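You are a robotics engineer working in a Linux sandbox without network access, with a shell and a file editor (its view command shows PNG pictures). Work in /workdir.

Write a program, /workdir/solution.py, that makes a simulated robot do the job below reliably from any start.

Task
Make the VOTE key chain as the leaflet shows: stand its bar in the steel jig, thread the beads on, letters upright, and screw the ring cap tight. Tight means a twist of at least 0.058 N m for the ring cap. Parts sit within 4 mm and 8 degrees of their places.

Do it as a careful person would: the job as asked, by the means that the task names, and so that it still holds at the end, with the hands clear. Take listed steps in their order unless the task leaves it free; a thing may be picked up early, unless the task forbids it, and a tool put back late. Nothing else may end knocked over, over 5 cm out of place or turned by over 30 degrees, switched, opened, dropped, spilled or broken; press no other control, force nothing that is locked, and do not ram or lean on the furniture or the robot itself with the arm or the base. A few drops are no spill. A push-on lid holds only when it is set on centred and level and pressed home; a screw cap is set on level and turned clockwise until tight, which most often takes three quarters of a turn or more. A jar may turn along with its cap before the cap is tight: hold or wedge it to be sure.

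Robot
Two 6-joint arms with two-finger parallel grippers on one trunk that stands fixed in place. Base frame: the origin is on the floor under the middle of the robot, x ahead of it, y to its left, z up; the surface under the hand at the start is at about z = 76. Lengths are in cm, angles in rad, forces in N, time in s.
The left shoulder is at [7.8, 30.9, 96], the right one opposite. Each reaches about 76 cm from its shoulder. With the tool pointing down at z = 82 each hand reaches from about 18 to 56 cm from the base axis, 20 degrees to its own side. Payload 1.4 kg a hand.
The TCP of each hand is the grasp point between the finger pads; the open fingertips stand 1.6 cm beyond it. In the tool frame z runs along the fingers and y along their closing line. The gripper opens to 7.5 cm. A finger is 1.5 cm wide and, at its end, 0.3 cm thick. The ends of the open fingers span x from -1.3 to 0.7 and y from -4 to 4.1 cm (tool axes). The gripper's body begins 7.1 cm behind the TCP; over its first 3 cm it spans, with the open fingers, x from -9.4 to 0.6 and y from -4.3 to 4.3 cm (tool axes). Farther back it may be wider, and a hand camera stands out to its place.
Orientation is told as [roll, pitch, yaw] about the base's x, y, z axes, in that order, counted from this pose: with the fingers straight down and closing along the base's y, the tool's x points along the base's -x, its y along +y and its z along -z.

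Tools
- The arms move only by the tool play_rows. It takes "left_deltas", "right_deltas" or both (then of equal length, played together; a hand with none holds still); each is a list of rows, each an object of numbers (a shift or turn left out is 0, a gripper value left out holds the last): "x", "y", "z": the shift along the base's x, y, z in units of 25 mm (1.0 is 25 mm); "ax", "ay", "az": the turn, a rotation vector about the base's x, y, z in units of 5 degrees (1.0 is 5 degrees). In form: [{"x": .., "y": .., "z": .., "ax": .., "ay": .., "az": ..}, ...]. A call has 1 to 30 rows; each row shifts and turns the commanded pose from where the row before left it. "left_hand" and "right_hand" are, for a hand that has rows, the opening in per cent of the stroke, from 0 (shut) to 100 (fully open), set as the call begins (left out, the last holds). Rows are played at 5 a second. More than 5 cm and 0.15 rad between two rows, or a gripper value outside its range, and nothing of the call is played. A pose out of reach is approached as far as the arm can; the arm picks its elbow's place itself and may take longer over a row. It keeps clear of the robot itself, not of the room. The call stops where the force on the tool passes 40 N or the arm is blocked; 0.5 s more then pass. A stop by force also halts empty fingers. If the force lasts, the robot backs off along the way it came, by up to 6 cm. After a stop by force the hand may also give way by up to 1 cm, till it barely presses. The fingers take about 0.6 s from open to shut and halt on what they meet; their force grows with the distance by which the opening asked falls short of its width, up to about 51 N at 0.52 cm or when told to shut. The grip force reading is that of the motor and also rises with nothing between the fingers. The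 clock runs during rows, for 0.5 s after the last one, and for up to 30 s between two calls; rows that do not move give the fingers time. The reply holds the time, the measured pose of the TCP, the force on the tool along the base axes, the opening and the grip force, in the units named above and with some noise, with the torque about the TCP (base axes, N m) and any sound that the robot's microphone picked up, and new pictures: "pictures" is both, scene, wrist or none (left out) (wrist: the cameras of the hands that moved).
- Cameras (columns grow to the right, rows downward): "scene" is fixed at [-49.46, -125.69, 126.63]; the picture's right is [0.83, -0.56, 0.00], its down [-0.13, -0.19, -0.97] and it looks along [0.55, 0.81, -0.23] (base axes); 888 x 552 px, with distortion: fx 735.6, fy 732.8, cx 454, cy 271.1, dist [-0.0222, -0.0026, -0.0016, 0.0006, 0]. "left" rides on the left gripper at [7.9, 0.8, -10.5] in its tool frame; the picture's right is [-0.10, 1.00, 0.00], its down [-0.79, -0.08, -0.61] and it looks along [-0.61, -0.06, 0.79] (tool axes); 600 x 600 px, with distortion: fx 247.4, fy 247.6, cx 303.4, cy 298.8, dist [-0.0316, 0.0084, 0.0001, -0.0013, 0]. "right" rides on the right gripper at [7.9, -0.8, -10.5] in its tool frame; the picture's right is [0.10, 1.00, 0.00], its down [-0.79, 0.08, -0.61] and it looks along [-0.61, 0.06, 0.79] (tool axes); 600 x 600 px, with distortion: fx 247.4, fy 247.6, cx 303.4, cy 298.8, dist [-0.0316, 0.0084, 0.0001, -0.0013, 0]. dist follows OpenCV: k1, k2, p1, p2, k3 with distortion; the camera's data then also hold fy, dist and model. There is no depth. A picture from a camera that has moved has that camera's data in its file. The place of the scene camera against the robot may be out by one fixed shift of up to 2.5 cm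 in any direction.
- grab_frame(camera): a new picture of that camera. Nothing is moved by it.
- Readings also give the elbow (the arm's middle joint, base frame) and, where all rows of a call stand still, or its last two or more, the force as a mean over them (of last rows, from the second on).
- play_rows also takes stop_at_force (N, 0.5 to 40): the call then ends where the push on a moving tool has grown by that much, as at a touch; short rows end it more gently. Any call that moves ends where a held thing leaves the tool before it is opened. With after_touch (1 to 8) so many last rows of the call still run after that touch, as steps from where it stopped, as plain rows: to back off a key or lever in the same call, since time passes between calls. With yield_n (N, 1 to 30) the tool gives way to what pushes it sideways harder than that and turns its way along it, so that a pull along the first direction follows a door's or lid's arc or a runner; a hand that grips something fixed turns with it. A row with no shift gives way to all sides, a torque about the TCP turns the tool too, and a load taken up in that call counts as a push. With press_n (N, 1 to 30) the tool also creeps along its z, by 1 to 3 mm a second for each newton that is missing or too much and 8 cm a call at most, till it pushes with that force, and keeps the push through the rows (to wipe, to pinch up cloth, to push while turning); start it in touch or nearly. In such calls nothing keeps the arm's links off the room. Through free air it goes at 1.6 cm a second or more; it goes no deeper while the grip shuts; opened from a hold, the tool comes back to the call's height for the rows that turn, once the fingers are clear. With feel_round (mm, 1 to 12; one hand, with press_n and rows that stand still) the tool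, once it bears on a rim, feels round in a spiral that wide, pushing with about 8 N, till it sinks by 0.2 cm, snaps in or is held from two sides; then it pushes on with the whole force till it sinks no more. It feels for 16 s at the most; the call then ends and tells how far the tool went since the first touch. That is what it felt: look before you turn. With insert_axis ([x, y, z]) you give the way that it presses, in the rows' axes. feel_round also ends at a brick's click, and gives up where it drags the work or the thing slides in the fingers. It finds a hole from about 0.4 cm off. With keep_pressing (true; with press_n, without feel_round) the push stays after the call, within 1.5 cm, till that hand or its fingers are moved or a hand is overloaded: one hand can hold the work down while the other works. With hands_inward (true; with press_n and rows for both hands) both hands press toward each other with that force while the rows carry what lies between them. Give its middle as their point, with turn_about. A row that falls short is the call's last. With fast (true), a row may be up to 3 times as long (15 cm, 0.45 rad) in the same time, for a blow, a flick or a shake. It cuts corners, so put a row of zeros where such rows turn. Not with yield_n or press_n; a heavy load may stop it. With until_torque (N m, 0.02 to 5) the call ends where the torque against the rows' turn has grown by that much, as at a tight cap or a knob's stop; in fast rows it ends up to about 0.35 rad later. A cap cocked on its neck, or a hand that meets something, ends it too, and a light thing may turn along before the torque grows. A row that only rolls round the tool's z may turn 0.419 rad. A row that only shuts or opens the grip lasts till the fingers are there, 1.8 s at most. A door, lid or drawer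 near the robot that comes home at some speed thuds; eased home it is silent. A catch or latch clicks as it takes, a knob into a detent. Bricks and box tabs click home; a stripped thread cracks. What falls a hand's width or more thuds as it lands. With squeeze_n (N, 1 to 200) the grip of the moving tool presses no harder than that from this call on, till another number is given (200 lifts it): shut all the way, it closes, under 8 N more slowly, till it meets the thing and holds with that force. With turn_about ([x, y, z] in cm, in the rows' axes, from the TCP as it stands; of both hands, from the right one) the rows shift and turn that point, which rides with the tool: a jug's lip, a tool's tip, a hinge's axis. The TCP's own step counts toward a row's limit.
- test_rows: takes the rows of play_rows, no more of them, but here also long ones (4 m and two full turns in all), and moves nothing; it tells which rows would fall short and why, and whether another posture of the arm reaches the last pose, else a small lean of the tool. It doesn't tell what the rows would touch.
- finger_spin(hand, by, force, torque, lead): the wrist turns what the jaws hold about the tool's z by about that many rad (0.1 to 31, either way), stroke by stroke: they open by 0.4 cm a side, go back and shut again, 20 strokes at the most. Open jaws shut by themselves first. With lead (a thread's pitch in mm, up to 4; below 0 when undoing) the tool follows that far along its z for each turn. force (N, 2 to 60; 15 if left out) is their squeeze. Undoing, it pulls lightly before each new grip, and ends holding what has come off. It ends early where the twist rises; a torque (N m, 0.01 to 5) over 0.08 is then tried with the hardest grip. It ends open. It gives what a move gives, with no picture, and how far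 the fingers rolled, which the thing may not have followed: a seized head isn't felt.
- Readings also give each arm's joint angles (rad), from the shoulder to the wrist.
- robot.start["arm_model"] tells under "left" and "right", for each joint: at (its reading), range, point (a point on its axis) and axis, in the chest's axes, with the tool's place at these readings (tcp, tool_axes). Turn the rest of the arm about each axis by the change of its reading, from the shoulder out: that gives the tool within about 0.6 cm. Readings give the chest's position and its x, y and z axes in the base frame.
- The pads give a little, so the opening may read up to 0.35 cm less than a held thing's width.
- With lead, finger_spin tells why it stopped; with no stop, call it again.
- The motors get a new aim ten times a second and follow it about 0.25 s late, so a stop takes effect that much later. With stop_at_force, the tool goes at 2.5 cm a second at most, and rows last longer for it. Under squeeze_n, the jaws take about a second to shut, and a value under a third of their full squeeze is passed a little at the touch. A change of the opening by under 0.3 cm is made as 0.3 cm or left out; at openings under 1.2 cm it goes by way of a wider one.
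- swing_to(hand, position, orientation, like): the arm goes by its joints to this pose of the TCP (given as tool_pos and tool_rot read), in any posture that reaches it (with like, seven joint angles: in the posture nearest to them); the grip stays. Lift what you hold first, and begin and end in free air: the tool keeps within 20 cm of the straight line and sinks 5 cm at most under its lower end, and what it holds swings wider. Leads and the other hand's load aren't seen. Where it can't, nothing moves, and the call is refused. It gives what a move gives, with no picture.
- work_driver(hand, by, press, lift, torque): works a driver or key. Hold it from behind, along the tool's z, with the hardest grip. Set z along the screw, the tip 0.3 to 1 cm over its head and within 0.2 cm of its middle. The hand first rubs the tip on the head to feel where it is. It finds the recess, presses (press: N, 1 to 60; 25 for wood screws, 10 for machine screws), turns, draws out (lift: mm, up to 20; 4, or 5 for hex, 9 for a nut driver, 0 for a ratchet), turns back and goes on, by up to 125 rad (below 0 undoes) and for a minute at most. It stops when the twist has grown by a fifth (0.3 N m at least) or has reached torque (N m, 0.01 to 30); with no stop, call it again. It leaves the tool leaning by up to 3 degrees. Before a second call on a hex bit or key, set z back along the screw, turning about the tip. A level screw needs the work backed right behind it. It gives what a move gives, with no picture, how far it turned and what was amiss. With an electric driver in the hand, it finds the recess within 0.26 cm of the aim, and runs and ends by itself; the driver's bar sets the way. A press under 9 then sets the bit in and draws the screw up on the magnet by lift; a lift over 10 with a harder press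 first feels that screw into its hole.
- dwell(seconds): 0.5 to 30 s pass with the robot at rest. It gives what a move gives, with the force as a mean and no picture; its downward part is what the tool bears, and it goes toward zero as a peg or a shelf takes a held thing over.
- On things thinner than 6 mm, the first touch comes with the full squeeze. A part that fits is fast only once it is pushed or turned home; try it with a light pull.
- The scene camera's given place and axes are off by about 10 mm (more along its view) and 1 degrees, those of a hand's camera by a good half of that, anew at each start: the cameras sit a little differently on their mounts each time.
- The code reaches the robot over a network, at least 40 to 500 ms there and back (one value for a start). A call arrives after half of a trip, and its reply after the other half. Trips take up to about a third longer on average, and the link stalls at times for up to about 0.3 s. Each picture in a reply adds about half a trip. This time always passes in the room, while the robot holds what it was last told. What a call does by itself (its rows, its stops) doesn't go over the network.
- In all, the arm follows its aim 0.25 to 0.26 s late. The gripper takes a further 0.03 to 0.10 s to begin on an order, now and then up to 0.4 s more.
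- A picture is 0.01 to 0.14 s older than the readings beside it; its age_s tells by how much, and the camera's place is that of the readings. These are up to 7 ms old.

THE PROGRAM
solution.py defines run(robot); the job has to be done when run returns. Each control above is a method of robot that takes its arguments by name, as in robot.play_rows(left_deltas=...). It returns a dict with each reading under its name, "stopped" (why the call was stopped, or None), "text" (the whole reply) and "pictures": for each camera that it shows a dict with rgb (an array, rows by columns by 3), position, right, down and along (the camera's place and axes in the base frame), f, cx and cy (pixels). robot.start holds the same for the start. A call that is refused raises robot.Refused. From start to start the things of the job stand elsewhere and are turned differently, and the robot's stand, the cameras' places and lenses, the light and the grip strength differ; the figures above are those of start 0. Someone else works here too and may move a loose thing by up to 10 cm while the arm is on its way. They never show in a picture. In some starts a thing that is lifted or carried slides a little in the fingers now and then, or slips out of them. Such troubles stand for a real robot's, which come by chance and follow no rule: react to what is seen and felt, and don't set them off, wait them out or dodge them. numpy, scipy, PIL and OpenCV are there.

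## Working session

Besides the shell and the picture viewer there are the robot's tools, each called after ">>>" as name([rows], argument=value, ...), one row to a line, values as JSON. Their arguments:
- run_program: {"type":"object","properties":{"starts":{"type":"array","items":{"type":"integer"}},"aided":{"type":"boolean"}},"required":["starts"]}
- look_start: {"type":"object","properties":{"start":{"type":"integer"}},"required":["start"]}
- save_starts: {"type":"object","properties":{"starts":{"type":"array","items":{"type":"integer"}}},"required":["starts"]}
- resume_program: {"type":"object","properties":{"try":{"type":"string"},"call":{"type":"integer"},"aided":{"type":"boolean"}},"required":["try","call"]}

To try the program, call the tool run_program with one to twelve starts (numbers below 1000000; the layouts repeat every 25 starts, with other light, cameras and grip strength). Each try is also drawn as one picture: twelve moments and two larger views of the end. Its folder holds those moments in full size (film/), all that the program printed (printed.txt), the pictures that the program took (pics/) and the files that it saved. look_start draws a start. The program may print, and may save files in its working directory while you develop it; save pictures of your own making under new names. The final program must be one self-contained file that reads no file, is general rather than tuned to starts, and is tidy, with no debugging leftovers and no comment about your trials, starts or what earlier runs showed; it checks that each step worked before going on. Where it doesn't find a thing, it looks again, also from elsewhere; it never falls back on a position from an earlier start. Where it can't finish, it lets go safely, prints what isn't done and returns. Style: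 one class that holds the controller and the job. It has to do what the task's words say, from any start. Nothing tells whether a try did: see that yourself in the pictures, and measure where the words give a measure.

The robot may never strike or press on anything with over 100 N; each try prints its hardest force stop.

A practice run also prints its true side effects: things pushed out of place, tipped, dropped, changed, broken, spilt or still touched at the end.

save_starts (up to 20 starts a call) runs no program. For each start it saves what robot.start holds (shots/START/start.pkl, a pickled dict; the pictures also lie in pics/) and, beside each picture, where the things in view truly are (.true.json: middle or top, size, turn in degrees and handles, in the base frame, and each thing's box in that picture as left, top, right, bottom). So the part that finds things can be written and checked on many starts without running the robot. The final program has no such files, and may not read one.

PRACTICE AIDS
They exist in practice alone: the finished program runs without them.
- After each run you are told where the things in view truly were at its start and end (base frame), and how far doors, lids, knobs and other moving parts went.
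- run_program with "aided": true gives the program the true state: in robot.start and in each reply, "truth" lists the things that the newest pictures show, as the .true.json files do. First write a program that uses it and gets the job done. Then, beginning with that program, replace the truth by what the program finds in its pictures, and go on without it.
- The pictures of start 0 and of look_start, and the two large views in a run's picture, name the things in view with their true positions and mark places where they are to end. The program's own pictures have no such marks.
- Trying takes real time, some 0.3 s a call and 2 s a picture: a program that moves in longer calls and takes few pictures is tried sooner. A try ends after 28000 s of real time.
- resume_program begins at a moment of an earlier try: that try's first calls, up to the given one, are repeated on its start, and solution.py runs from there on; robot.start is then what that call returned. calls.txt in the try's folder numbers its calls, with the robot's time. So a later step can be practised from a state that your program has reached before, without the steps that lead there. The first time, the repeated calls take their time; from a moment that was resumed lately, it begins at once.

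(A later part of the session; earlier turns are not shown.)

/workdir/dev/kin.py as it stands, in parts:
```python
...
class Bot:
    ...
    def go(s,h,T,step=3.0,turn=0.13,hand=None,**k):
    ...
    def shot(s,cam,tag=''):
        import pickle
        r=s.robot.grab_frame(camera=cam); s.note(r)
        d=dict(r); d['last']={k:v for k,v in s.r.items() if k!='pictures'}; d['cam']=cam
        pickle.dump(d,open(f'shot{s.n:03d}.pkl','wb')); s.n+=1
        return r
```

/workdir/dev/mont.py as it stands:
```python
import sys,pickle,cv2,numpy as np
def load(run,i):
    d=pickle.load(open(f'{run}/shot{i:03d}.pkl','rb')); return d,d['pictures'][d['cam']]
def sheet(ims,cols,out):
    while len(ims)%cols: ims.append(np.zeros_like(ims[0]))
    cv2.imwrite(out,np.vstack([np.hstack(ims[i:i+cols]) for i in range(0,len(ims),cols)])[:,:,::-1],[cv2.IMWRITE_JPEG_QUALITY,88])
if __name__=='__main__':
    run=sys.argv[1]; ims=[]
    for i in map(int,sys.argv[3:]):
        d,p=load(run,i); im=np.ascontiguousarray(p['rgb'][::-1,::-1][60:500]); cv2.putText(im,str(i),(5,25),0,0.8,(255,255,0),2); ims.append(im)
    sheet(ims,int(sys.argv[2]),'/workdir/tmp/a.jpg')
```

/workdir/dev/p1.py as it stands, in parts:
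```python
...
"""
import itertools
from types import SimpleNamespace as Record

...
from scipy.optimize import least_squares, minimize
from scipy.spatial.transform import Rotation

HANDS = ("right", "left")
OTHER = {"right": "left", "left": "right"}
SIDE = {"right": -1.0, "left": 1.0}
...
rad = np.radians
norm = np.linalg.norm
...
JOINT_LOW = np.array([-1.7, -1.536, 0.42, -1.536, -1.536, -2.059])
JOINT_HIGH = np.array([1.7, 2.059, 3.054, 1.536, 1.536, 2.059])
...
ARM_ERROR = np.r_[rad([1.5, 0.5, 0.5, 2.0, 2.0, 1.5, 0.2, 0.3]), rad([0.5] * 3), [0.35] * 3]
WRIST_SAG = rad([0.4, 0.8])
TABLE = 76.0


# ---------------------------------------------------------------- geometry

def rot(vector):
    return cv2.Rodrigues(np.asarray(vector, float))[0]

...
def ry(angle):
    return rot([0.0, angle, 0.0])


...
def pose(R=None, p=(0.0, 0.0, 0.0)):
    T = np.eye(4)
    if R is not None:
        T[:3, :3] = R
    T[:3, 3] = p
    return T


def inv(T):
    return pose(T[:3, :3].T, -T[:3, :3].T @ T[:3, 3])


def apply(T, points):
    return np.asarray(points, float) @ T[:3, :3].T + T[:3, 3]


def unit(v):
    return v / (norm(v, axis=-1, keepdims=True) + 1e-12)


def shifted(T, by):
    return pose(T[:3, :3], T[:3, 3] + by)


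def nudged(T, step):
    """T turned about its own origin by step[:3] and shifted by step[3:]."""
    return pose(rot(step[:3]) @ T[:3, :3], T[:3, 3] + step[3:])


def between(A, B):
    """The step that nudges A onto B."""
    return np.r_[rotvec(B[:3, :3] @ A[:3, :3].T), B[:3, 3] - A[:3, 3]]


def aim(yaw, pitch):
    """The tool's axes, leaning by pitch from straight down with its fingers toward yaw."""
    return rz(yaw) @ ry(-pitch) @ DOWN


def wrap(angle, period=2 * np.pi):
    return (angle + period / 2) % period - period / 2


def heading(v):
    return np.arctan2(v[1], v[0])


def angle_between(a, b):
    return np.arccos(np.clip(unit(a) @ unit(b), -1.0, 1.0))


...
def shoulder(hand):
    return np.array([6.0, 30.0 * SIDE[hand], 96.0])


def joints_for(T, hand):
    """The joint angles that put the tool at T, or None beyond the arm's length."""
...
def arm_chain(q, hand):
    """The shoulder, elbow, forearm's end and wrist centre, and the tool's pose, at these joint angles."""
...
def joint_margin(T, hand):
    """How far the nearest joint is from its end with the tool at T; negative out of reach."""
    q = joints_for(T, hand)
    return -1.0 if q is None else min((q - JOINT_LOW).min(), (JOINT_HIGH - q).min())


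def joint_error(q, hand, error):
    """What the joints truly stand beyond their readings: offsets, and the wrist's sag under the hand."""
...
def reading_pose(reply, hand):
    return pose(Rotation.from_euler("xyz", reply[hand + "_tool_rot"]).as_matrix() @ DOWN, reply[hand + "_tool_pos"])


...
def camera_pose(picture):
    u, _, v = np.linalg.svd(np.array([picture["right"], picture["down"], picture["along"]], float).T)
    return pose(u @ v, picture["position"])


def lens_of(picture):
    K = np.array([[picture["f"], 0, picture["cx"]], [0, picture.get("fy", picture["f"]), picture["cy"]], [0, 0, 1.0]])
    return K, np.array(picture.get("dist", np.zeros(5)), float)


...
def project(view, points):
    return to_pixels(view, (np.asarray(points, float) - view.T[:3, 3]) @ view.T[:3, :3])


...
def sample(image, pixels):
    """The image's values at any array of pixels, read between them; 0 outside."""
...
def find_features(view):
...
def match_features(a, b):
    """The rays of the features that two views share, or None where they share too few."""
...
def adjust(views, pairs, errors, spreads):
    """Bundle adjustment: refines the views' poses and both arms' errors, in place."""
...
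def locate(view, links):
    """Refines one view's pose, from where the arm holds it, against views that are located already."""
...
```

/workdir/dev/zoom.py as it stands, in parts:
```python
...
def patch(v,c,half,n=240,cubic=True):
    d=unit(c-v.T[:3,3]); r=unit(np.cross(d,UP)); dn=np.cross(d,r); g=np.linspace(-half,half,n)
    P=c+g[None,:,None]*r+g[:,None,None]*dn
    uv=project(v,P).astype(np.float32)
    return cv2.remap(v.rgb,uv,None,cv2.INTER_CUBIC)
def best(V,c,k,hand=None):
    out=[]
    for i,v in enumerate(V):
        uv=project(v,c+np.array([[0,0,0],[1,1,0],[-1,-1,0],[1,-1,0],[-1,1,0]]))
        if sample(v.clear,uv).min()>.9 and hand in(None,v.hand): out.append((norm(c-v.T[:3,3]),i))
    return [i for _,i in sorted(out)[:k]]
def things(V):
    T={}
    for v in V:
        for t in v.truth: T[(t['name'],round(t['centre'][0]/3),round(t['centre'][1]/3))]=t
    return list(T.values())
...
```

View /workdir/tmp/a.jpg

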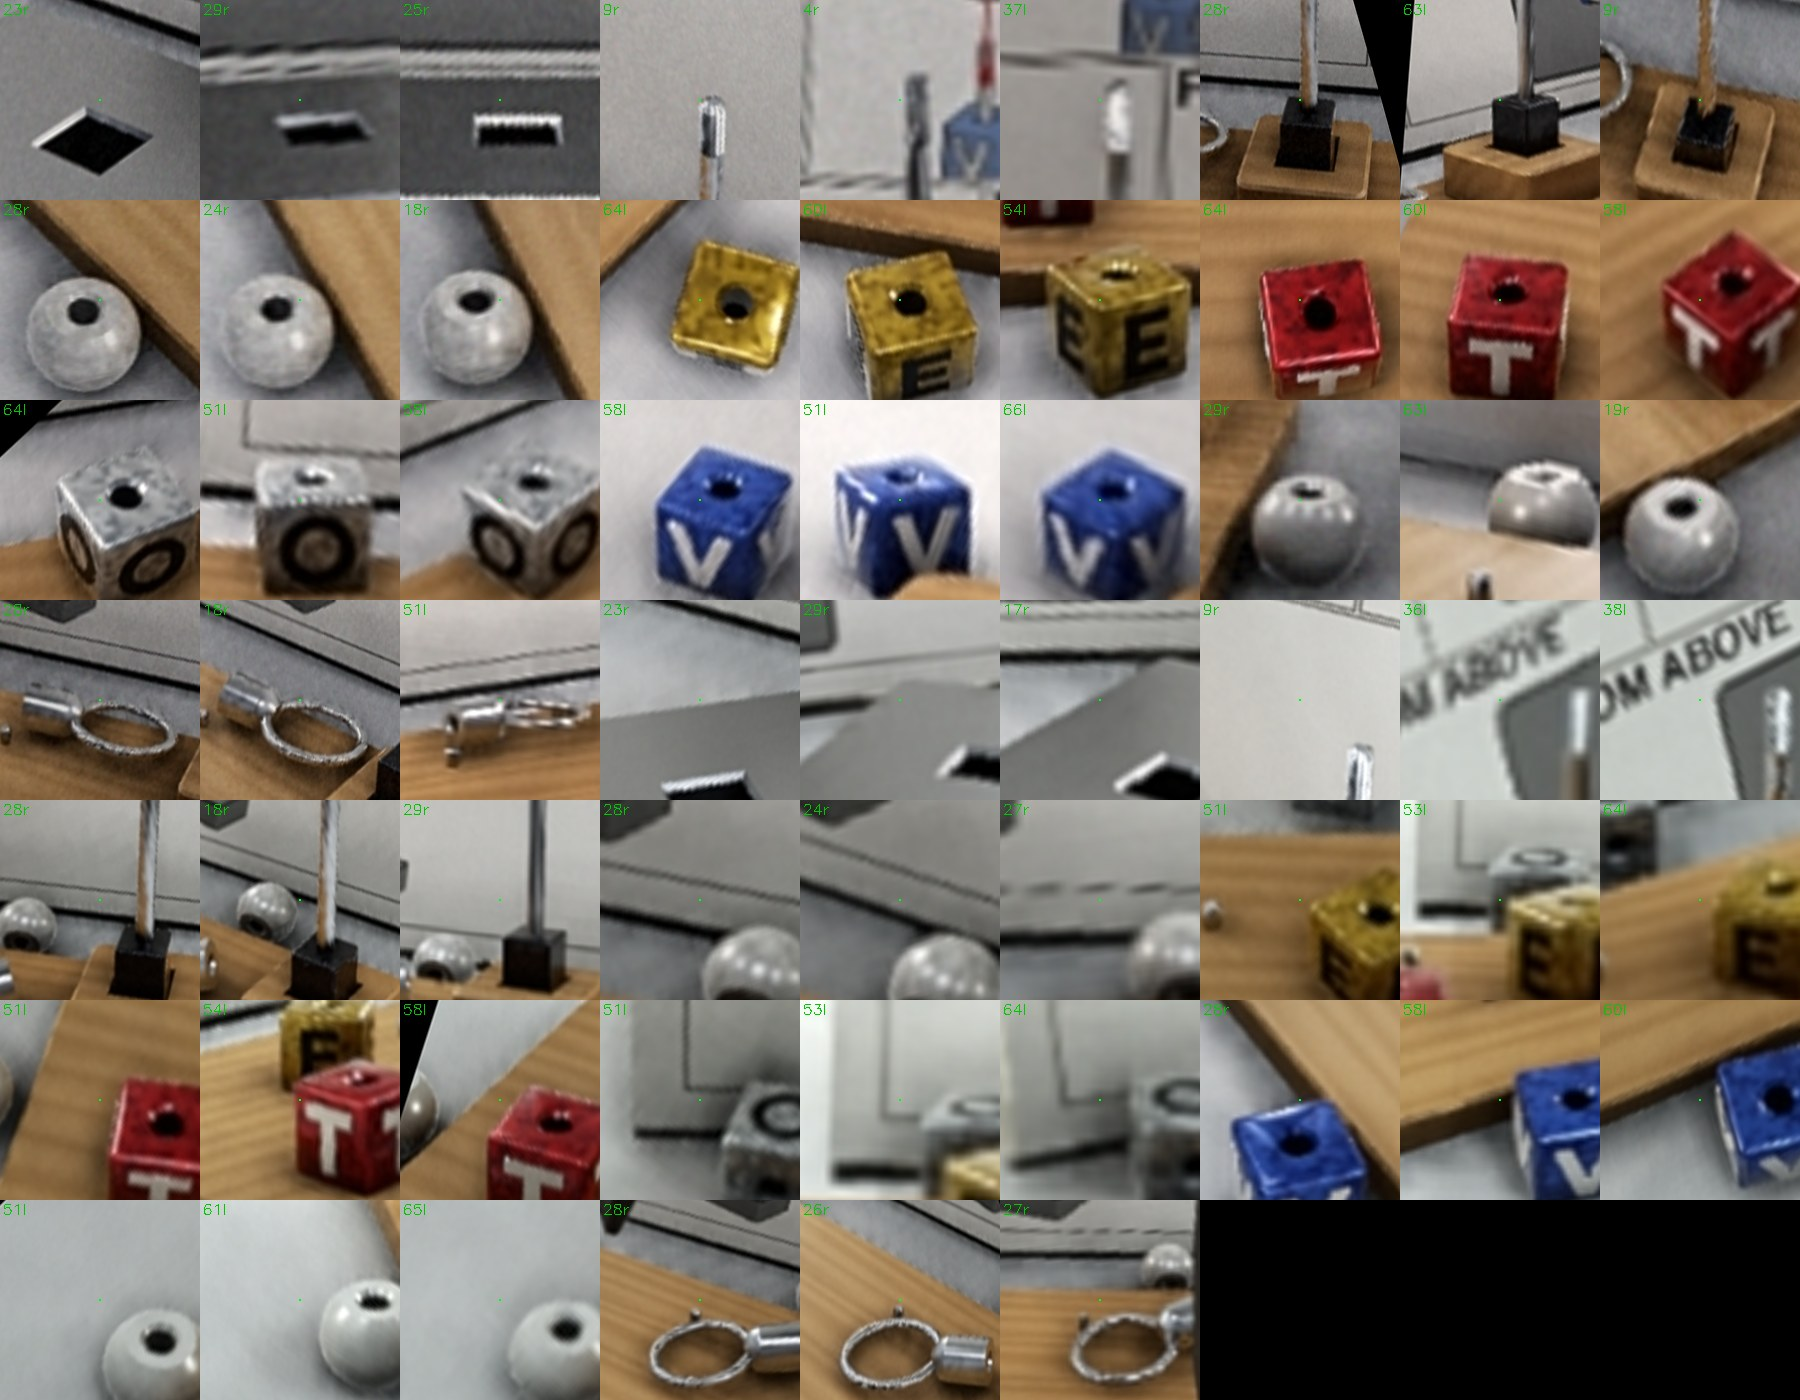

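```bash
cd /workdir
cat > solution.py <<'E'
import sys,time,os; sys.path.insert(0,'/workdir/dev')
from kin import *
def run(robot):
    out=sys.stdout; sys.stdout=open('log.txt','w')
    b=Bot(robot); D=np.radians
    def both():
        b.shot('right'); b.shot('left')
    b.go('left',pose(aim(0,D(20)),[30,30,97]))
    b.go('right',pose(aim(0,D(30)),[36,-8,96]))
    b.go('left',pose(aim(D(-75),D(35)),[33,6,92]))
    both()
    b.go('left',pose(aim(D(-60),D(45)),[27,6,96])); both()
    b.go('right',pose(aim(D(40),D(30)),[36,-8,96])); both()
    b.go('right',pose(aim(D(100),D(20)),[32,-8,96])); both()
    b.go('left',pose(aim(0,D(20)),[36,28,94]))
    b.go('right',pose(aim(0,D(25)),[42,-36,86]))
    for w in (100,70,45,22,8,0):
        b.go('right',b.cmd['right'],hand=w); b.go('left',b.cmd['left'],hand=w); robot.dwell(seconds=0.5); both()
    sys.stdout.close(); sys.stdout=out
E
```

```text
(no output)
```

>>> run_program(starts=[4])

```text
start 4: the program ran to its end; ended at 56 s after 46 calls; force stops 0; side effects: none; picture: runs/006_start4/film.png
truly, at the start (base frame, cm): beading jig middle [47.5, -15.0, 77.1], turned -90.0 degrees; key chain bar middle [48.6, -3.8, 83.2], turned -90.0 degrees; round bead middle [39.9, 0.5, 76.7], turned -114.0 degrees; gold e bead middle [39.0, 14.6, 76.8], turned 29.0 degrees; red t bead middle [43.4, 15.8, 77.6], turned -85.0 degrees; silver o bead middle [50.1, 13.1, 77.6], turned 104.0 degrees; blue v bead middle [52.2, 19.2, 76.8], turned 136.0 degrees; round bead middle [44.5, -7.7, 76.7], turned 150.0 degrees; ring cap middle [49.9, 0.7, 77.3], turned 12.0 degrees; bead board middle [46.0, 6.0, 77.0], turned -90.0 degrees; key chain leaflet middle [61.0, -5.0, 90.5], turned -90.0 degrees
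truly, at the end (base frame, cm): beading jig middle [47.5, -15.0, 77.1], turned -90.0 degrees; key chain bar middle [48.6, -3.8, 83.2], turned -90.0 degrees; round bead middle [39.9, 0.5, 76.7], turned -114.0 degrees; gold e bead middle [39.0, 14.6, 76.8], turned 29.0 degrees; red t bead middle [43.4, 15.8, 77.6], turned -85.0 degrees; silver o bead middle [50.1, 13.1, 77.6], turned 104.0 degrees; blue v bead middle [52.2, 19.2, 76.8], turned 136.0 degrees; round bead middle [44.5, -7.7, 76.7], turned 150.0 degrees; ring cap middle [49.9, 0.7, 77.3], turned 12.0 degrees; bead board middle [46.0, 6.0, 77.0], turned -90.0 degrees; coaster mould middle [70.0, -43.5, 76.8], turned -90.0 degrees; key chain leaflet middle [61.0, -5.0, 90.5], turned -90.0 degrees; charm mould right edge middle [74.5, -24.3, 76.2], turned to -0.0 degrees (shut 0.0, open 80.0); stir stick middle [48.4, 58.2, 76.1], turned -94.0 degrees; art brush middle [64.5, -64.0, 76.5], turned -88.0 degrees; charm mould middle [74.5, -18.0, 76.4], turned -90.0 degrees
truly, parts that move: charm mould left edge turns from 0 (shut) to 80 (open) degrees: 0 at the start, 0 to 0 on the way, 0 at the end; kitchen scale tare button slides from 0 (shut) to 2 (open) mm: -0 at the start, -0 to -0 on the way, -0 at the end; charm mould right edge turns from 0 (shut) to 80 (open) degrees: -0 at the start, -0 to -0 on the way, -0 at the end
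```

```bash
cd /workdir; tail -12 runs/006_start4/log.txt | cut -c1-140 | awk '{print $1,$(NF-1)}' | tr '\n' ' '; python3 - <<'E'
import sys; sys.path.insert(0,'/workdir/dev')
from mont import *
ims=[]
for i in (1,3,5,7,8,14):
    d,p=load('runs/006_start4',i); im=(255*(p['rgb']/255.)**0.55).astype(np.uint8); ims.append(im[::-1,::-1].copy())
sheet(ims,3,'tmp/a.jpg')
E
```

```text
right 7.5 left 7.5 right 5.3 left 5.3 right 3.41 left 3.41 right 1.7 left 1.7 right 0.6 left 0.6 right 0.0 left 0.0 
```

View /workdir/tmp/a.jpg

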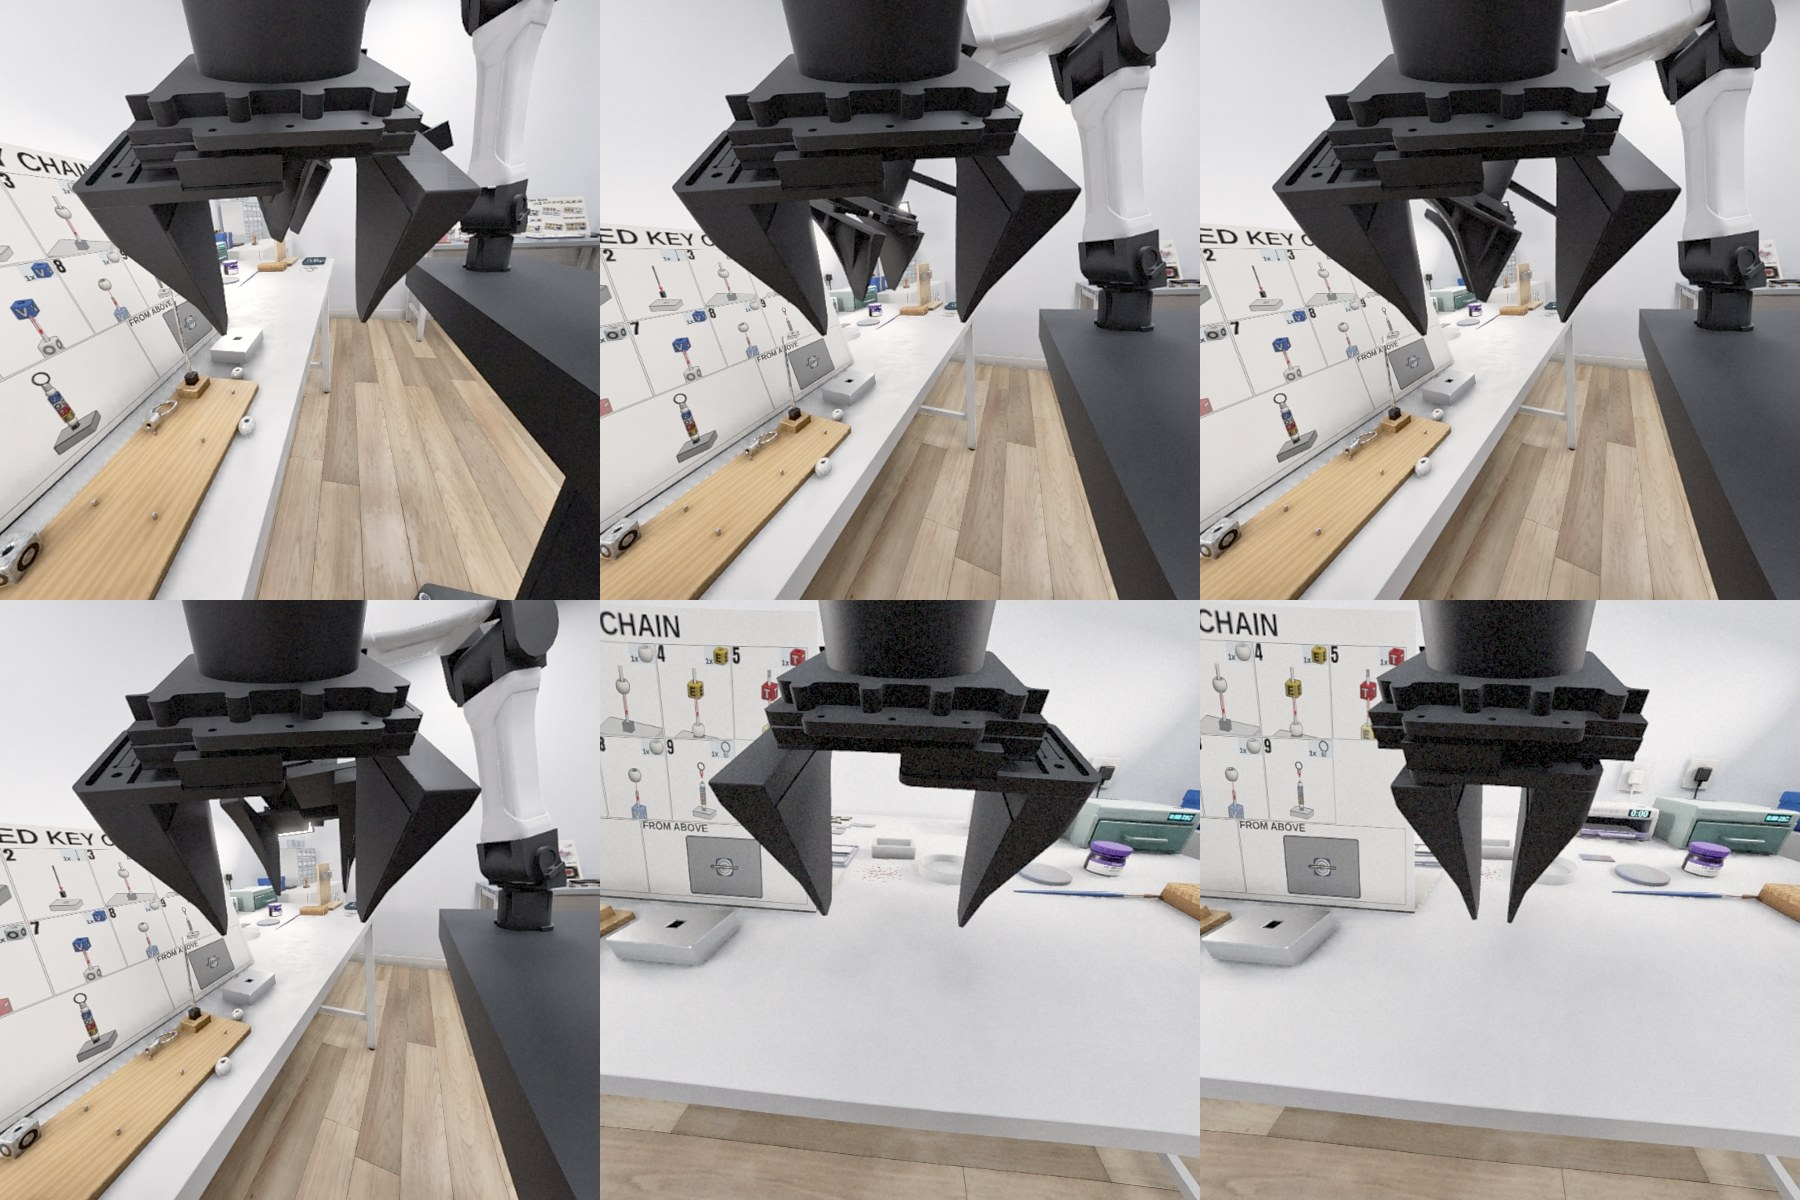

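```bash
cd /workdir; cat > dev/fing.py <<'E'
import sys; sys.path.insert(0,'/workdir/dev')
from cal import *
V,E=pickle.load(open('runs/005_start4/cal.pkl','rb'))
ims=[]
for h in HANDS:
    vs=[v for v in V if v.hand==h]; v=vs[0]
    im=np.percentile(np.array([u.rgb for u in vs]),75,axis=0); im=(255*(im/255.)**0.5).astype(np.uint8)
    u=Record(lens=v.lens,T=nudged(v.mount,E[h][8:]))
    s=40
    xs=np.arange(-8,3,1/s); zs=np.arange(-8,3,1/s)
    for sg in (1,-1):
        P=np.stack([*np.broadcast_arrays(xs[None,:],sg*3.75,zs[:,None])],-1)
        o=cv2.remap(im,project(u,P).astype(np.float32),None,cv2.INTER_CUBIC)
        for k in range(0,11):
            o[k*s,::4]=(0,255,0) if k!=8 else (255,0,0); o[::4,k*s]=(0,255,0) if k!=8 else (255,0,0)
        ims.append(o)
    ys=np.arange(-2,9,1/s)
    for sg in (1,-1):
        P=np.stack([*np.broadcast_arrays(0.6,sg*ys[None,:],zs[:,None])],-1)
        o=cv2.remap(im,project(u,P).astype(np.float32),None,cv2.INTER_CUBIC)
        for k in range(0,11):
            o[k*s,::4]=(0,255,0) if k!=8 else (255,0,0); o[::4,k*s]=(0,255,0) if k!=2 else (255,0,0)
        ims.append(o)
sheet(ims,4,'tmp/a.jpg')
E
python3 dev/fing.py
```

```text
(no output)
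```

View /workdir/tmp/a.jpg

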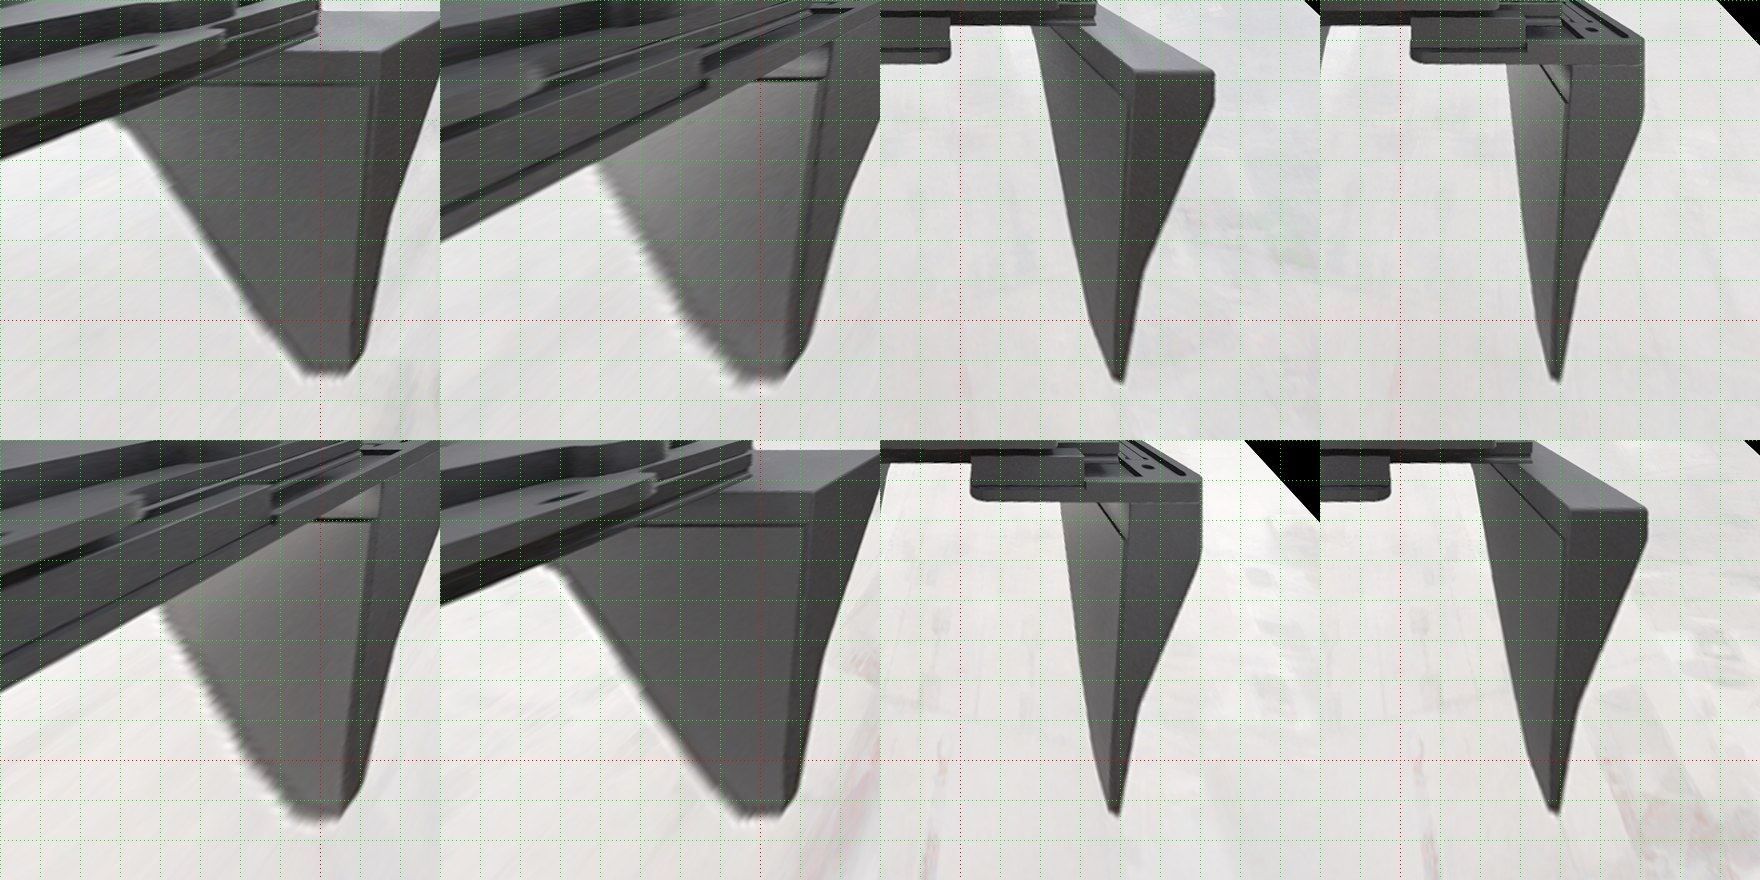

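```bash
cd /workdir
cat > dev/p3.py <<'E'

# ---------------------------------------------------------------- room for the hand

def finger_section(z):
    """A finger's back edge, front edge and thickness at the tool's z."""
    return [np.interp(-z, -FINGER[:, 0], FINGER[:, k]) for k in (1, 2, 3)]


@functools.cache
def hand_shape(hand):
    """Balls (x, y, z, radius, finger) that cover a hand; finger is -1 or 1 for those that ride on one."""
    balls = []
    for z in np.r_[1.6:-0.5:-0.3, -1.0:-6.3:-0.65]:
        back, front, thick = finger_section(z)
        gap = 0.3 if z > -0.9 else 0.7
        for x in np.linspace(back, front, int((front - back) / gap) + 2):
            for y in np.linspace(0, thick, int(thick / 0.9) + 2):
                balls += [(x, side * y, z, 0.0, side) for side in (-1, 1)]
    balls += [(x, y, z, 0.8, 0) for x in np.linspace(-8.8, 0.6, 9) for y in np.linspace(-3.8, 3.8, 7)
              for z in (-7.1, -9.4)]
    balls += [(-4.4, 0.0, z, 3.6, 0) for z in (-11.5, -13.5, -15.5)]
    balls += [(x, 0.8 * SIDE[hand], -11.5, 0.9, 0) for x in np.arange(0.0, 7.0)]
    balls += [(8.3, 0.8 * SIDE[hand], -11.0, 2.2, 0)]
    return np.array(balls)


def hand_balls(hand, T, width):
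    """The centres and radii of balls that cover the hand at T and its forearm."""
    shape = hand_shape(hand)
    centres = apply(T, shape[:, :3] + np.outer(shape[:, 4], [0.0, width / 2, 0.0]))
    q = joints_for(T, hand)
    if q is None:
        return centres, shape[:, 3]
    chain = arm_chain(q, hand)[0]
    arm = np.vstack([np.linspace(chain[1], chain[2], 7), np.linspace(chain[2], chain[3], 3)])
    return np.vstack([centres, arm]), np.r_[shape[:, 3], [4.0] * 7, [4.8] * 3]


def box(T, centre, size):
    return T @ pose(p=centre), np.array(size, float) / 2


def clearance(centres, radii, boxes):
    """The least gap between balls and boxes."""
    least = np.inf
    for T, half in boxes:
        over = np.abs((centres - T[:3, 3]) @ T[:3, :3]) - half
        worst = over.max(1)
        near = worst - radii < least
        if near.any():
            gaps = norm(np.maximum(over[near], 0), axis=1) + np.minimum(worst[near], 0) - radii[near]
            least = min(least, gaps.min())
    return least


def hand_mask(lens, eye, width, size):
    """1 where a hand's camera, at eye in the tool frame, sees past its own gripper."""
    camera, mask = Record(lens=lens, T=eye), np.ones(size, np.uint8)
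    solids = [list(itertools.product((-9.4, 1.3), (-4.9, 4.9), (-6.2, -11.0))),
              list(itertools.product((-7.0, -1.5), (-3.2, 3.2), (-9.0, -15.0)))]
    for side in (-1, 1):
        sections = [list(itertools.product((back, front), (side * width / 2, side * (width / 2 + thick)), (z,)))
                    for z, back, front, thick in np.vstack([FINGER, [-7.6, *FINGER[-1, 1:]]])]
        solids += [a + b for a, b in zip(sections, sections[1:])]
    for corners in solids:
        cv2.fillConvexPoly(mask, cv2.convexHull(np.int32(np.round(project(camera, corners)))), 0)
    return cv2.erode(mask, np.ones((5, 5), np.uint8))

E
python3 - <<'E'
s=open('/workdir/dev/p1.py').read()
s=s.replace("import itertools\n","import functools\nimport itertools\n")
s=s.replace("TABLE = 76.0\n",'''# A finger in the tool frame: z, its back edge's x, its front edge's x and its thickness there.
FINGER = np.array([[1.6, -0.45, 0.55, 0.3], [1.0, -0.85, 0.8, 0.4], [0.0, -1.6, 0.85, 0.55], [-1.3, -2.5, 0.95, 0.85],
                   [-4.8, -5.2, 1.25, 2.5], [-6.2, -9.4, 1.3, 2.5]])
STROKE = 7.5
TABLE = 76.0
''')
open('/workdir/dev/p1.py','w').write(s)
E
cat > dev/p4.py <<'E'

# ---------------------------------------------------------------- the controller and the job

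class KeyChainJob:
    def __init__(self, robot):
        self.robot = robot
        self.reply = robot.start
        self.mount = {hand: inv(reading_pose(robot.start, hand)) @ camera_pose(robot.start["pictures"][hand])
                      for hand in HANDS}
        self.lens = {hand: lens_of(robot.start["pictures"][hand]) for hand in HANDS}
        self.size = robot.start["pictures"]["right"]["rgb"].shape[:2]
        self.errors = {hand: np.zeros(len(ARM_ERROR)) for hand in HANDS}
        self.eye = dict(self.mount)
        self.level = np.eye(4)
        self.views = []
        self.scenery = []
        self.parts = {}
        self.load = {hand: None for hand in HANDS}

    # ------------------------------------------------------------ where the hands are

    def finger_frame(self, hand):
        return nudged(self.mount[hand], self.errors[hand][8:]) @ inv(self.eye[hand])

    def joints(self, hand):
        return joints_for(reading_pose(self.reply, hand), hand)

    def tool_at(self, hand, q):
        """The true pose of the fingers where the joints read q."""
        flange = arm_chain(q + joint_error(q, hand, self.errors[hand]), hand)[1]
        return self.level @ flange @ self.finger_frame(hand)

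    def tool(self, hand):
        return self.tool_at(hand, self.joints(hand))

    def joints_to_read(self, hand, T):
        """What the joints read with the fingers truly at T, or None out of reach."""
        q = joints_for(inv(self.level) @ T @ inv(self.finger_frame(hand)), hand)
        return None if q is None else q - joint_error(q, hand, self.errors[hand])

    def slack(self, hand, T):
        """How far the nearest joint is from its end with the fingers at T; negative out of reach."""
        q = self.joints_to_read(hand, T)
        return -1.0 if q is None else min((q - JOINT_LOW).min(), (JOINT_HIGH - q).min())

    def width(self, hand):
        return self.reply[hand + "_width"]

    # ------------------------------------------------------------ moving

    def play(self, paths, widths=None, **options):
        """Plays a list of poses, as they are read, for each hand; tells why it stopped, if it did."""
        count = max(map(len, paths.values()))
        rows = {}
        for hand, path in paths.items():
            poses = [reading_pose(self.reply, hand)] + path + path[-1:] * (count - len(path))
            steps = [between(a, b) / np.repeat([rad(5), 2.5], 3) for a, b in zip(poses, poses[1:])]
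            rows[hand] = [dict(zip(("ax", "ay", "az", "x", "y", "z"), map(float, step))) for step in steps]
        for hand, width in (widths or {}).items():
            options[hand + "_hand"] = float(np.clip(100 * width / STROKE, 0, 100))
        for first in range(0, count, 30):
            deltas = {hand + "_deltas": rows[hand][first:first + 30] for hand in rows}
            self.reply = self.robot.play_rows(**deltas, **options)
            if self.reply["stopped"]:
                break
        return self.reply["stopped"]

    def joint_path(self, hand, stops, step=3.5):
        """Poses, as they are read, along straight lines in the joints from here through these true poses."""
        path, q = [], self.joints(hand)
        for T in stops:
            goal = self.joints_to_read(hand, T)
            fine = [arm_chain(a, hand)[1] for a in np.linspace(q, goal, 7)]
            longest = max(max(norm(d[3:]) / step, norm(d[:3]) / 0.135) for d in map(between, fine, fine[1:]))
            path += [arm_chain(a, hand)[1] for a in np.linspace(q, goal, int(6 * longest) + 2)[1:]]
            q = goal
        return path

    def line_path(self, hand, T, step):
        """Poses, as they are read, that take the fingers straight to T."""
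        start = self.tool(hand)
        way = between(start, T)
        count = int(max(norm(way[3:]) / step, norm(way[:3]) / 0.1)) + 1
        joints = [self.joints_to_read(hand, nudged(start, way * k / count)) for k in range(1, count + 1)]
        if any(q is None for q in joints):
            raise RuntimeError("the way leads out of the arm's reach")
        return [arm_chain(q, hand)[1] for q in joints]

    def slide(self, hand, T, step=1.0, width=None, **options):
        widths = None if width is None else {hand: width}
        return self.play({hand: self.line_path(hand, T, step)}, widths, **options)

    def settle(self, hand, T, within=0.06, tries=5):
        """Works the fingers onto T against the joints' friction."""
        for _ in range(tries):
            off = between(self.tool(hand), T)
            if norm(off[3:]) < within and norm(off[:3]) < rad(1.0):
                break
            self.slide(hand, T)

    def obstacles(self, without=()):
        boxes = list(self.scenery)
        for name, part in self.parts.items():
            if name not in without and not self.is_held(name):
                boxes += [box(part.T, *solid) for solid in SOLIDS[kind_of(name)]]
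        return boxes

    def is_held(self, name):
        return any(load is not None and load.name == name for load in self.load.values())

    def room(self, hand, T, width, boxes, other=None):
        """The least gap that the hand at T leaves to these boxes and to the balls of the other hand."""
        centres, radii = hand_balls(hand, T, width)
        gap = clearance(centres, radii, boxes)
        if other is not None:
            gaps = distance.cdist(centres[::5], other[0][::5]) - radii[::5, None] - other[1][::5]
            ends = distance.cdist(centres[-22:], other[0][-22:]) - radii[-22:, None] - other[1][-22:]
            gap = min(gap, gaps.min() - 2.0, ends.min() - 2.0)
        return gap

    def other_balls(self, hand):
        return hand_balls(OTHER[hand], self.tool(OTHER[hand]), self.width(OTHER[hand]))

    def route(self, hand, goal, width):
        """Poses through which the hand gets to goal with room around it and its load, or None."""
        boxes, other, load, start = self.obstacles(), self.other_balls(hand), self.load[hand], self.tool(hand)

        def gap_at(T):
            gap = self.room(hand, T, width, boxes, other)
            if load is not None:
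                gap = min(gap, clearance(apply(T @ load.T, corners_of(load.name)), np.zeros(1), boxes))
            return gap

        def leg_is_free(a, b):
            qa, qb = self.joints_to_read(hand, a), self.joints_to_read(hand, b)
            for q in np.linspace(qa, qb, int(np.abs((qb - qa) * [55, 55, 45, 25, 20, 12]).sum() / 1.5) + 2)[1:-1]:
                T = self.tool_at(hand, q)
                wanted = min([1.5] + [gap - 0.2 + 0.15 * norm(T[:3, 3] - end[:3, 3]) for end, gap in ends])
                if gap_at(T) < wanted:
                    return False
            return True

        def detours(T):
            lifts = [[0, 0, 4], [-3, 0, 8], [-6, 0, max(96 - T[2, 3], 2)], [-12, 0, 6], [-14, 0, max(98 - T[2, 3], 2)]]
            found = [shifted(T, by) for by in lifts + [-6 * T[:3, 2]]]
            return [[]] + [[via] for via in found if self.slack(hand, via) > 0.02]

        ends = [(start, gap_at(start)), (goal, gap_at(goal))]
        hub = [pose(aim(-0.3 * SIDE[hand], 0.4), [30.0, 20.0 * SIDE[hand], 98.0])]
        ways = [[start] + a + b + c + [goal] for a in detours(start) for b in ([], hub) for c in detours(goal)]
        known = {}
        for way in sorted(ways, key=lambda w: norm(np.diff([T[:3, 3] for T in w], axis=0), axis=1).sum()):
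            for a, b in zip(way, way[1:]):
                if (id(a), id(b)) not in known:
                    known[id(a), id(b)] = leg_is_free(a, b)
                if not known[id(a), id(b)]:
                    break
            else:
                return way[1:]
        return None

    def travel(self, hand, goal, width=None):
        """Takes a hand to goal through free air, sending the other hand aside if it is in the way."""
        span = max(self.width(hand), width or 0.0)
        way = self.route(hand, goal, span)
        if way is None or self.room(hand, goal, span, [], self.other_balls(hand)) < 0:
            self.park(OTHER[hand])
            way = self.route(hand, goal, span)
        if way is None:
            raise RuntimeError("no free way for the %s hand" % hand)
        if self.play({hand: self.joint_path(hand, way)}, None if width is None else {hand: width}):
            raise RuntimeError("the %s hand was stopped on its way" % hand)

    def park(self, hand):
        goal = pose(aim(0.0, 0.35), [30.0, 42.0 * SIDE[hand], 97.0])
        if norm(self.tool(hand)[:3, 3] - goal[:3, 3]) > 2:
            way = self.route(hand, goal, self.width(hand))
            if way is not None:
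                self.play({hand: self.joint_path(hand, way)})

    # ------------------------------------------------------------ looking

    def snap(self, hand):
        """A picture from a hand's camera, placed by the arm's readings."""
        picture = self.robot.grab_frame(camera=hand)["pictures"][hand]
        view = Record(hand=hand, rgb=picture["rgb"], lens=self.lens[hand], q=self.joints(hand), mount=self.mount[hand],
                      width=self.width(hand), T=self.tool(hand) @ self.eye[hand])
        view.clear = hand_mask(view.lens, self.eye[hand], view.width, self.size)
        view.features = find_features(view)
        return view

    def look(self, hand):
        """A picture whose place is refined against the earlier ones."""
        view = self.snap(hand)
        nearest = sorted(self.views, key=lambda v: norm(between(v.T, view.T) * np.repeat([20.0, 1.0], 3)))
        locate(view, [(known, shared) for known in nearest[:14] if (shared := match_features(view, known))])
        self.views.append(view)
        return view

    def scan(self):
        """Pictures of the bench from high up, with both wrists turned many ways."""
        views = []
        for right, left in SCAN:
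            goals = {hand: pose(aim(rad(yaw), rad(pitch)), [x, y, z])
                     for hand, (x, y, z, yaw, pitch) in zip(HANDS, (right, left))}
            self.play({hand: self.joint_path(hand, [goals[hand]]) for hand in HANDS}, dict.fromkeys(HANDS, STROKE))
            views += [self.snap(hand) for hand in HANDS]
        return views

    def viewpoint(self, hand, target, earlier, width, reach=13.0, slope=rad(60)):
        """A pose from which the hand's camera sees target from about reach, from another side than earlier views."""
        mask = cv2.erode(hand_mask(self.lens[hand], self.eye[hand], width, self.size), np.ones((51, 51), np.uint8))
        here, boxes, options = self.tool(hand), self.obstacles(), []
        seen_from = [unit(view.T[:3, 3] - target) for view in earlier]
        radial = heading(target - shoulder(hand))
        for yaw, pitch, below, far in itertools.product(radial + rad(np.arange(-90, 91, 15)), rad([-10, 5, 20, 35, 48]),
                                                        rad([12, 24, 36]), (1.0, 1.25, 1.6, 2.1)):
            R = aim(yaw, pitch)
            camera = R @ self.eye[hand][:3, :3]
            sight = camera @ [0.0, -np.sin(below), np.cos(below)]
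            T = pose(R, target - reach * far * sight - R @ self.eye[hand][:3, 3])
            if sight[2] > -0.15 or sample(mask, project(Record(lens=self.lens[hand], T=T @ self.eye[hand]), target)) < 1:
                continue
            novelty = min([angle_between(-sight, other) for other in seen_from] + [0.7])
            way = between(here, T)
            cost = far + 0.8 * abs(np.arcsin(-sight[2]) - slope) - 2 * novelty + 0.1 * norm(way[:3]) + norm(way[3:]) / 100
            options.append((cost, T))
        for cost, T in sorted(options, key=lambda option: option[0]):
            if self.slack(hand, T) > 0.06 and self.room(hand, T, width, boxes) > 1.5:
                return cost, T
        return np.inf, None

    def inspect(self, target, count, hands=HANDS, **how):
        """New views of a place from different sides."""
        views = []
        for _ in range(count):
            free = [hand for hand in hands if self.load[hand] is None]
            options = [(*self.viewpoint(hand, target, views, self.width(hand), **how), hand) for hand in free]
            _, T, hand = min(options, key=lambda option: option[0])
            if T is not None:
                self.travel(hand, T)
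                views.append(self.look(hand))
        return views
E
python3 - <<'E'
s=open('/workdir/dev/p1.py').read()
s=s.replace("from scipy.spatial.transform","from scipy.spatial import distance\nfrom scipy.spatial.transform")
s=s.replace("TABLE = 76.0\n",'''TABLE = 76.0
# Where the right and the left hand look from at first: x, y, z, and yaw and pitch in degrees.
SCAN = [((36, -30, 97, 0, 20), (34, 30, 97, 0, 20)), ((43, -24, 95, 60, 10), (42, 22, 95, -65, 12)),
        ((41, -32, 94, -20, 3), (41, 4, 95, -20, 25)), ((41, -16, 94, 5, 8), (40, 16, 94, -10, 5)),
        ((41, -2, 95, 20, 22), (41, 30, 94, 25, 3)), ((39, 8, 95, 70, 30), (33, 40, 95, -35, 40)),
        ((34, -20, 95, -25, 40), (38, 20, 96, 35, 35))]
''')
open('/workdir/dev/p1.py','w').write(s)
E
cat > dev/p2.py <<'E'

# ---------------------------------------------------------------- the parts

CUBE, BALL, BALL_HALF = 0.8, 0.87, 0.7
BOARD, JIG = (25.0, 10.0, 0.8), (8.0, 6.0, 2.2)
FOOT, BAR_LENGTH, SHAFT = (1.2, 1.2, 2.4), 12.8, 0.2
BARREL, BARREL_LENGTH, RING, RING_HEIGHT, WIRE = 0.65, 1.4, 1.38, 2.8, 0.12
# Boxes (middle, size) that cover each kind of part in its own frame.
SOLIDS = {"cube": [((0, 0, 0), (1.64, 1.64, 1.64))], "round": [((0, 0, 0), (1.6, 1.6, 1.5))],
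          "jig": [((0, 0, -JIG[2] / 2), JIG)],
          "bar": [((0, 0, FOOT[2] / 2), FOOT), ((0, 0, BAR_LENGTH / 2), (0.5, 0.5, BAR_LENGTH))],
          "cap": [((0, 0, 0.7), (1.3, 1.3, 1.4)), ((0, 0, RING_HEIGHT), (3.0, 0.25, 3.0))]}


def kind_of(name):
    return "cube" if name in "VOTE" else name.split()[-1]


def corners_of(name):
    signs = np.array(list(itertools.product((-0.5, 0.5), (-0.5, 0.5), np.linspace(-0.5, 0.5, 5))))
    return np.vstack([signs * size + centre for centre, size in SOLIDS[kind_of(name)]])

E
cat > dev/build.sh <<'E'
cd /workdir/dev; cat p1.py p2.py p3.py p4.py $(ls p5.py p6.py p7.py 2>/dev/null) > main.py; python3 -c "import main"
E
bash dev/build.sh; cd dev; python3 - <<'E'
from main import *
for r,l in SCAN:
    T={h:pose(aim(rad(p[3]),rad(p[4])),p[:3]) for h,p in zip(HANDS,(r,l))}
    B={h:hand_balls(h,T[h],7.5) for h in HANDS}
    leaf=[box(pose(ry(rad(15)),[47.6,0,76]),(0.3,0,15),(0.6,100,30))]
    print([round(joint_margin(T[h],h),2) for h in HANDS],[round(clearance(*B[h],leaf),1) for h in HANDS],round((distance.cdist(B['left'][0],B['right'][0])-B['left'][1][:,None]-B['right'][1]).min(),1),len(B['left'][0]))
E
```

```text
[np.float64(0.61), np.float64(0.6)] [np.float64(12.5), np.float64(14.4)] 47.5 1057
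[np.float64(0.35), np.float64(0.39)] [np.float64(2.2), np.float64(3.7)] 26.1 1057
[np.float64(0.33), np.float64(0.68)] [np.float64(2.5), np.float64(6.4)] 22.3 1057
[np.float64(0.39), np.float64(0.34)] [np.float64(4.3), np.float64(4.4)] 17.4 1057
[np.float64(0.57), np.float64(0.33)] [np.float64(5.8), np.float64(2.3)] 18.3 1057
[np.float64(0.66), np.float64(0.68)] [np.float64(8.5), np.float64(15.4)] 18.4 1057
[np.float64(0.83), np.float64(0.66)] [np.float64(15.0), np.float64(10.4)] 23.8 1057
```

```bash
cd /workdir; cat > solution.py <<'E'
import os; os.environ['OMP_NUM_THREADS']='1'
import sys,time,pickle; sys.path.insert(0,'/workdir/dev')
from main import *
def run(robot):
    cv2.setNumThreads(1)
    j=KeyChainJob(robot); truth={}
    def note(r):
        for t in r.get('truth',[]):
            if 'centre' in t: truth[t['name'],tuple(np.round(np.array(t['centre'][:2])/2))]=t
    note(robot.start); g=robot.grab_frame
    class R:
        play_rows=staticmethod(robot.play_rows)
        def grab_frame(s,**k):
            r=g(**k); note(r); return r
    j.robot=R()
    V=j.scan(); raw=[v.T for v in V]
    pairs=[(i,k,*m) for i in range(len(V)) for k in range(i) if (m:=match_features(V[i],V[k]))]
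    adjust(V,pairs,j.errors,[20,12,8,5,3,2,1.5,1,.7,.5,.5,.5]); j.views=V
    P=lambda n:np.array([t for k,t in truth.items() if k[0]==n][0]['centre'])
    b=P('bead board')
    j.scenery=[box(pose(),(60,0,70),(100,300,17)),box(pose(ry(rad(15)),P('key chain leaflet')-[7.8,0,14.5]),(2,0,15),(4,44,31)),box(pose(),P('key chain bar'),(3,3,15)),box(pose(),P('beading jig'),(10,10,4))]
    for d in ((-3,-8),(3,-3),(-3,3),(3,9),(0,13)):
        j.inspect(np.array([b[0]+d[0],b[1]+d[1],77]),2,reach=15.0)
    j.inspect(P('beading jig')+[0,0,1],2,hands=('right',))
    j.inspect(P('key chain bar')+[0,0,3],2,slope=rad(20))
    for v in j.views: v.features=None; v.clear=None
    pickle.dump(dict(views=[vars(v) for v in j.views],raw=raw,errors=j.errors,truth=list(truth.values()),mount=j.mount),open('survey.pkl','wb'))
E
```

```text
(no output)
```

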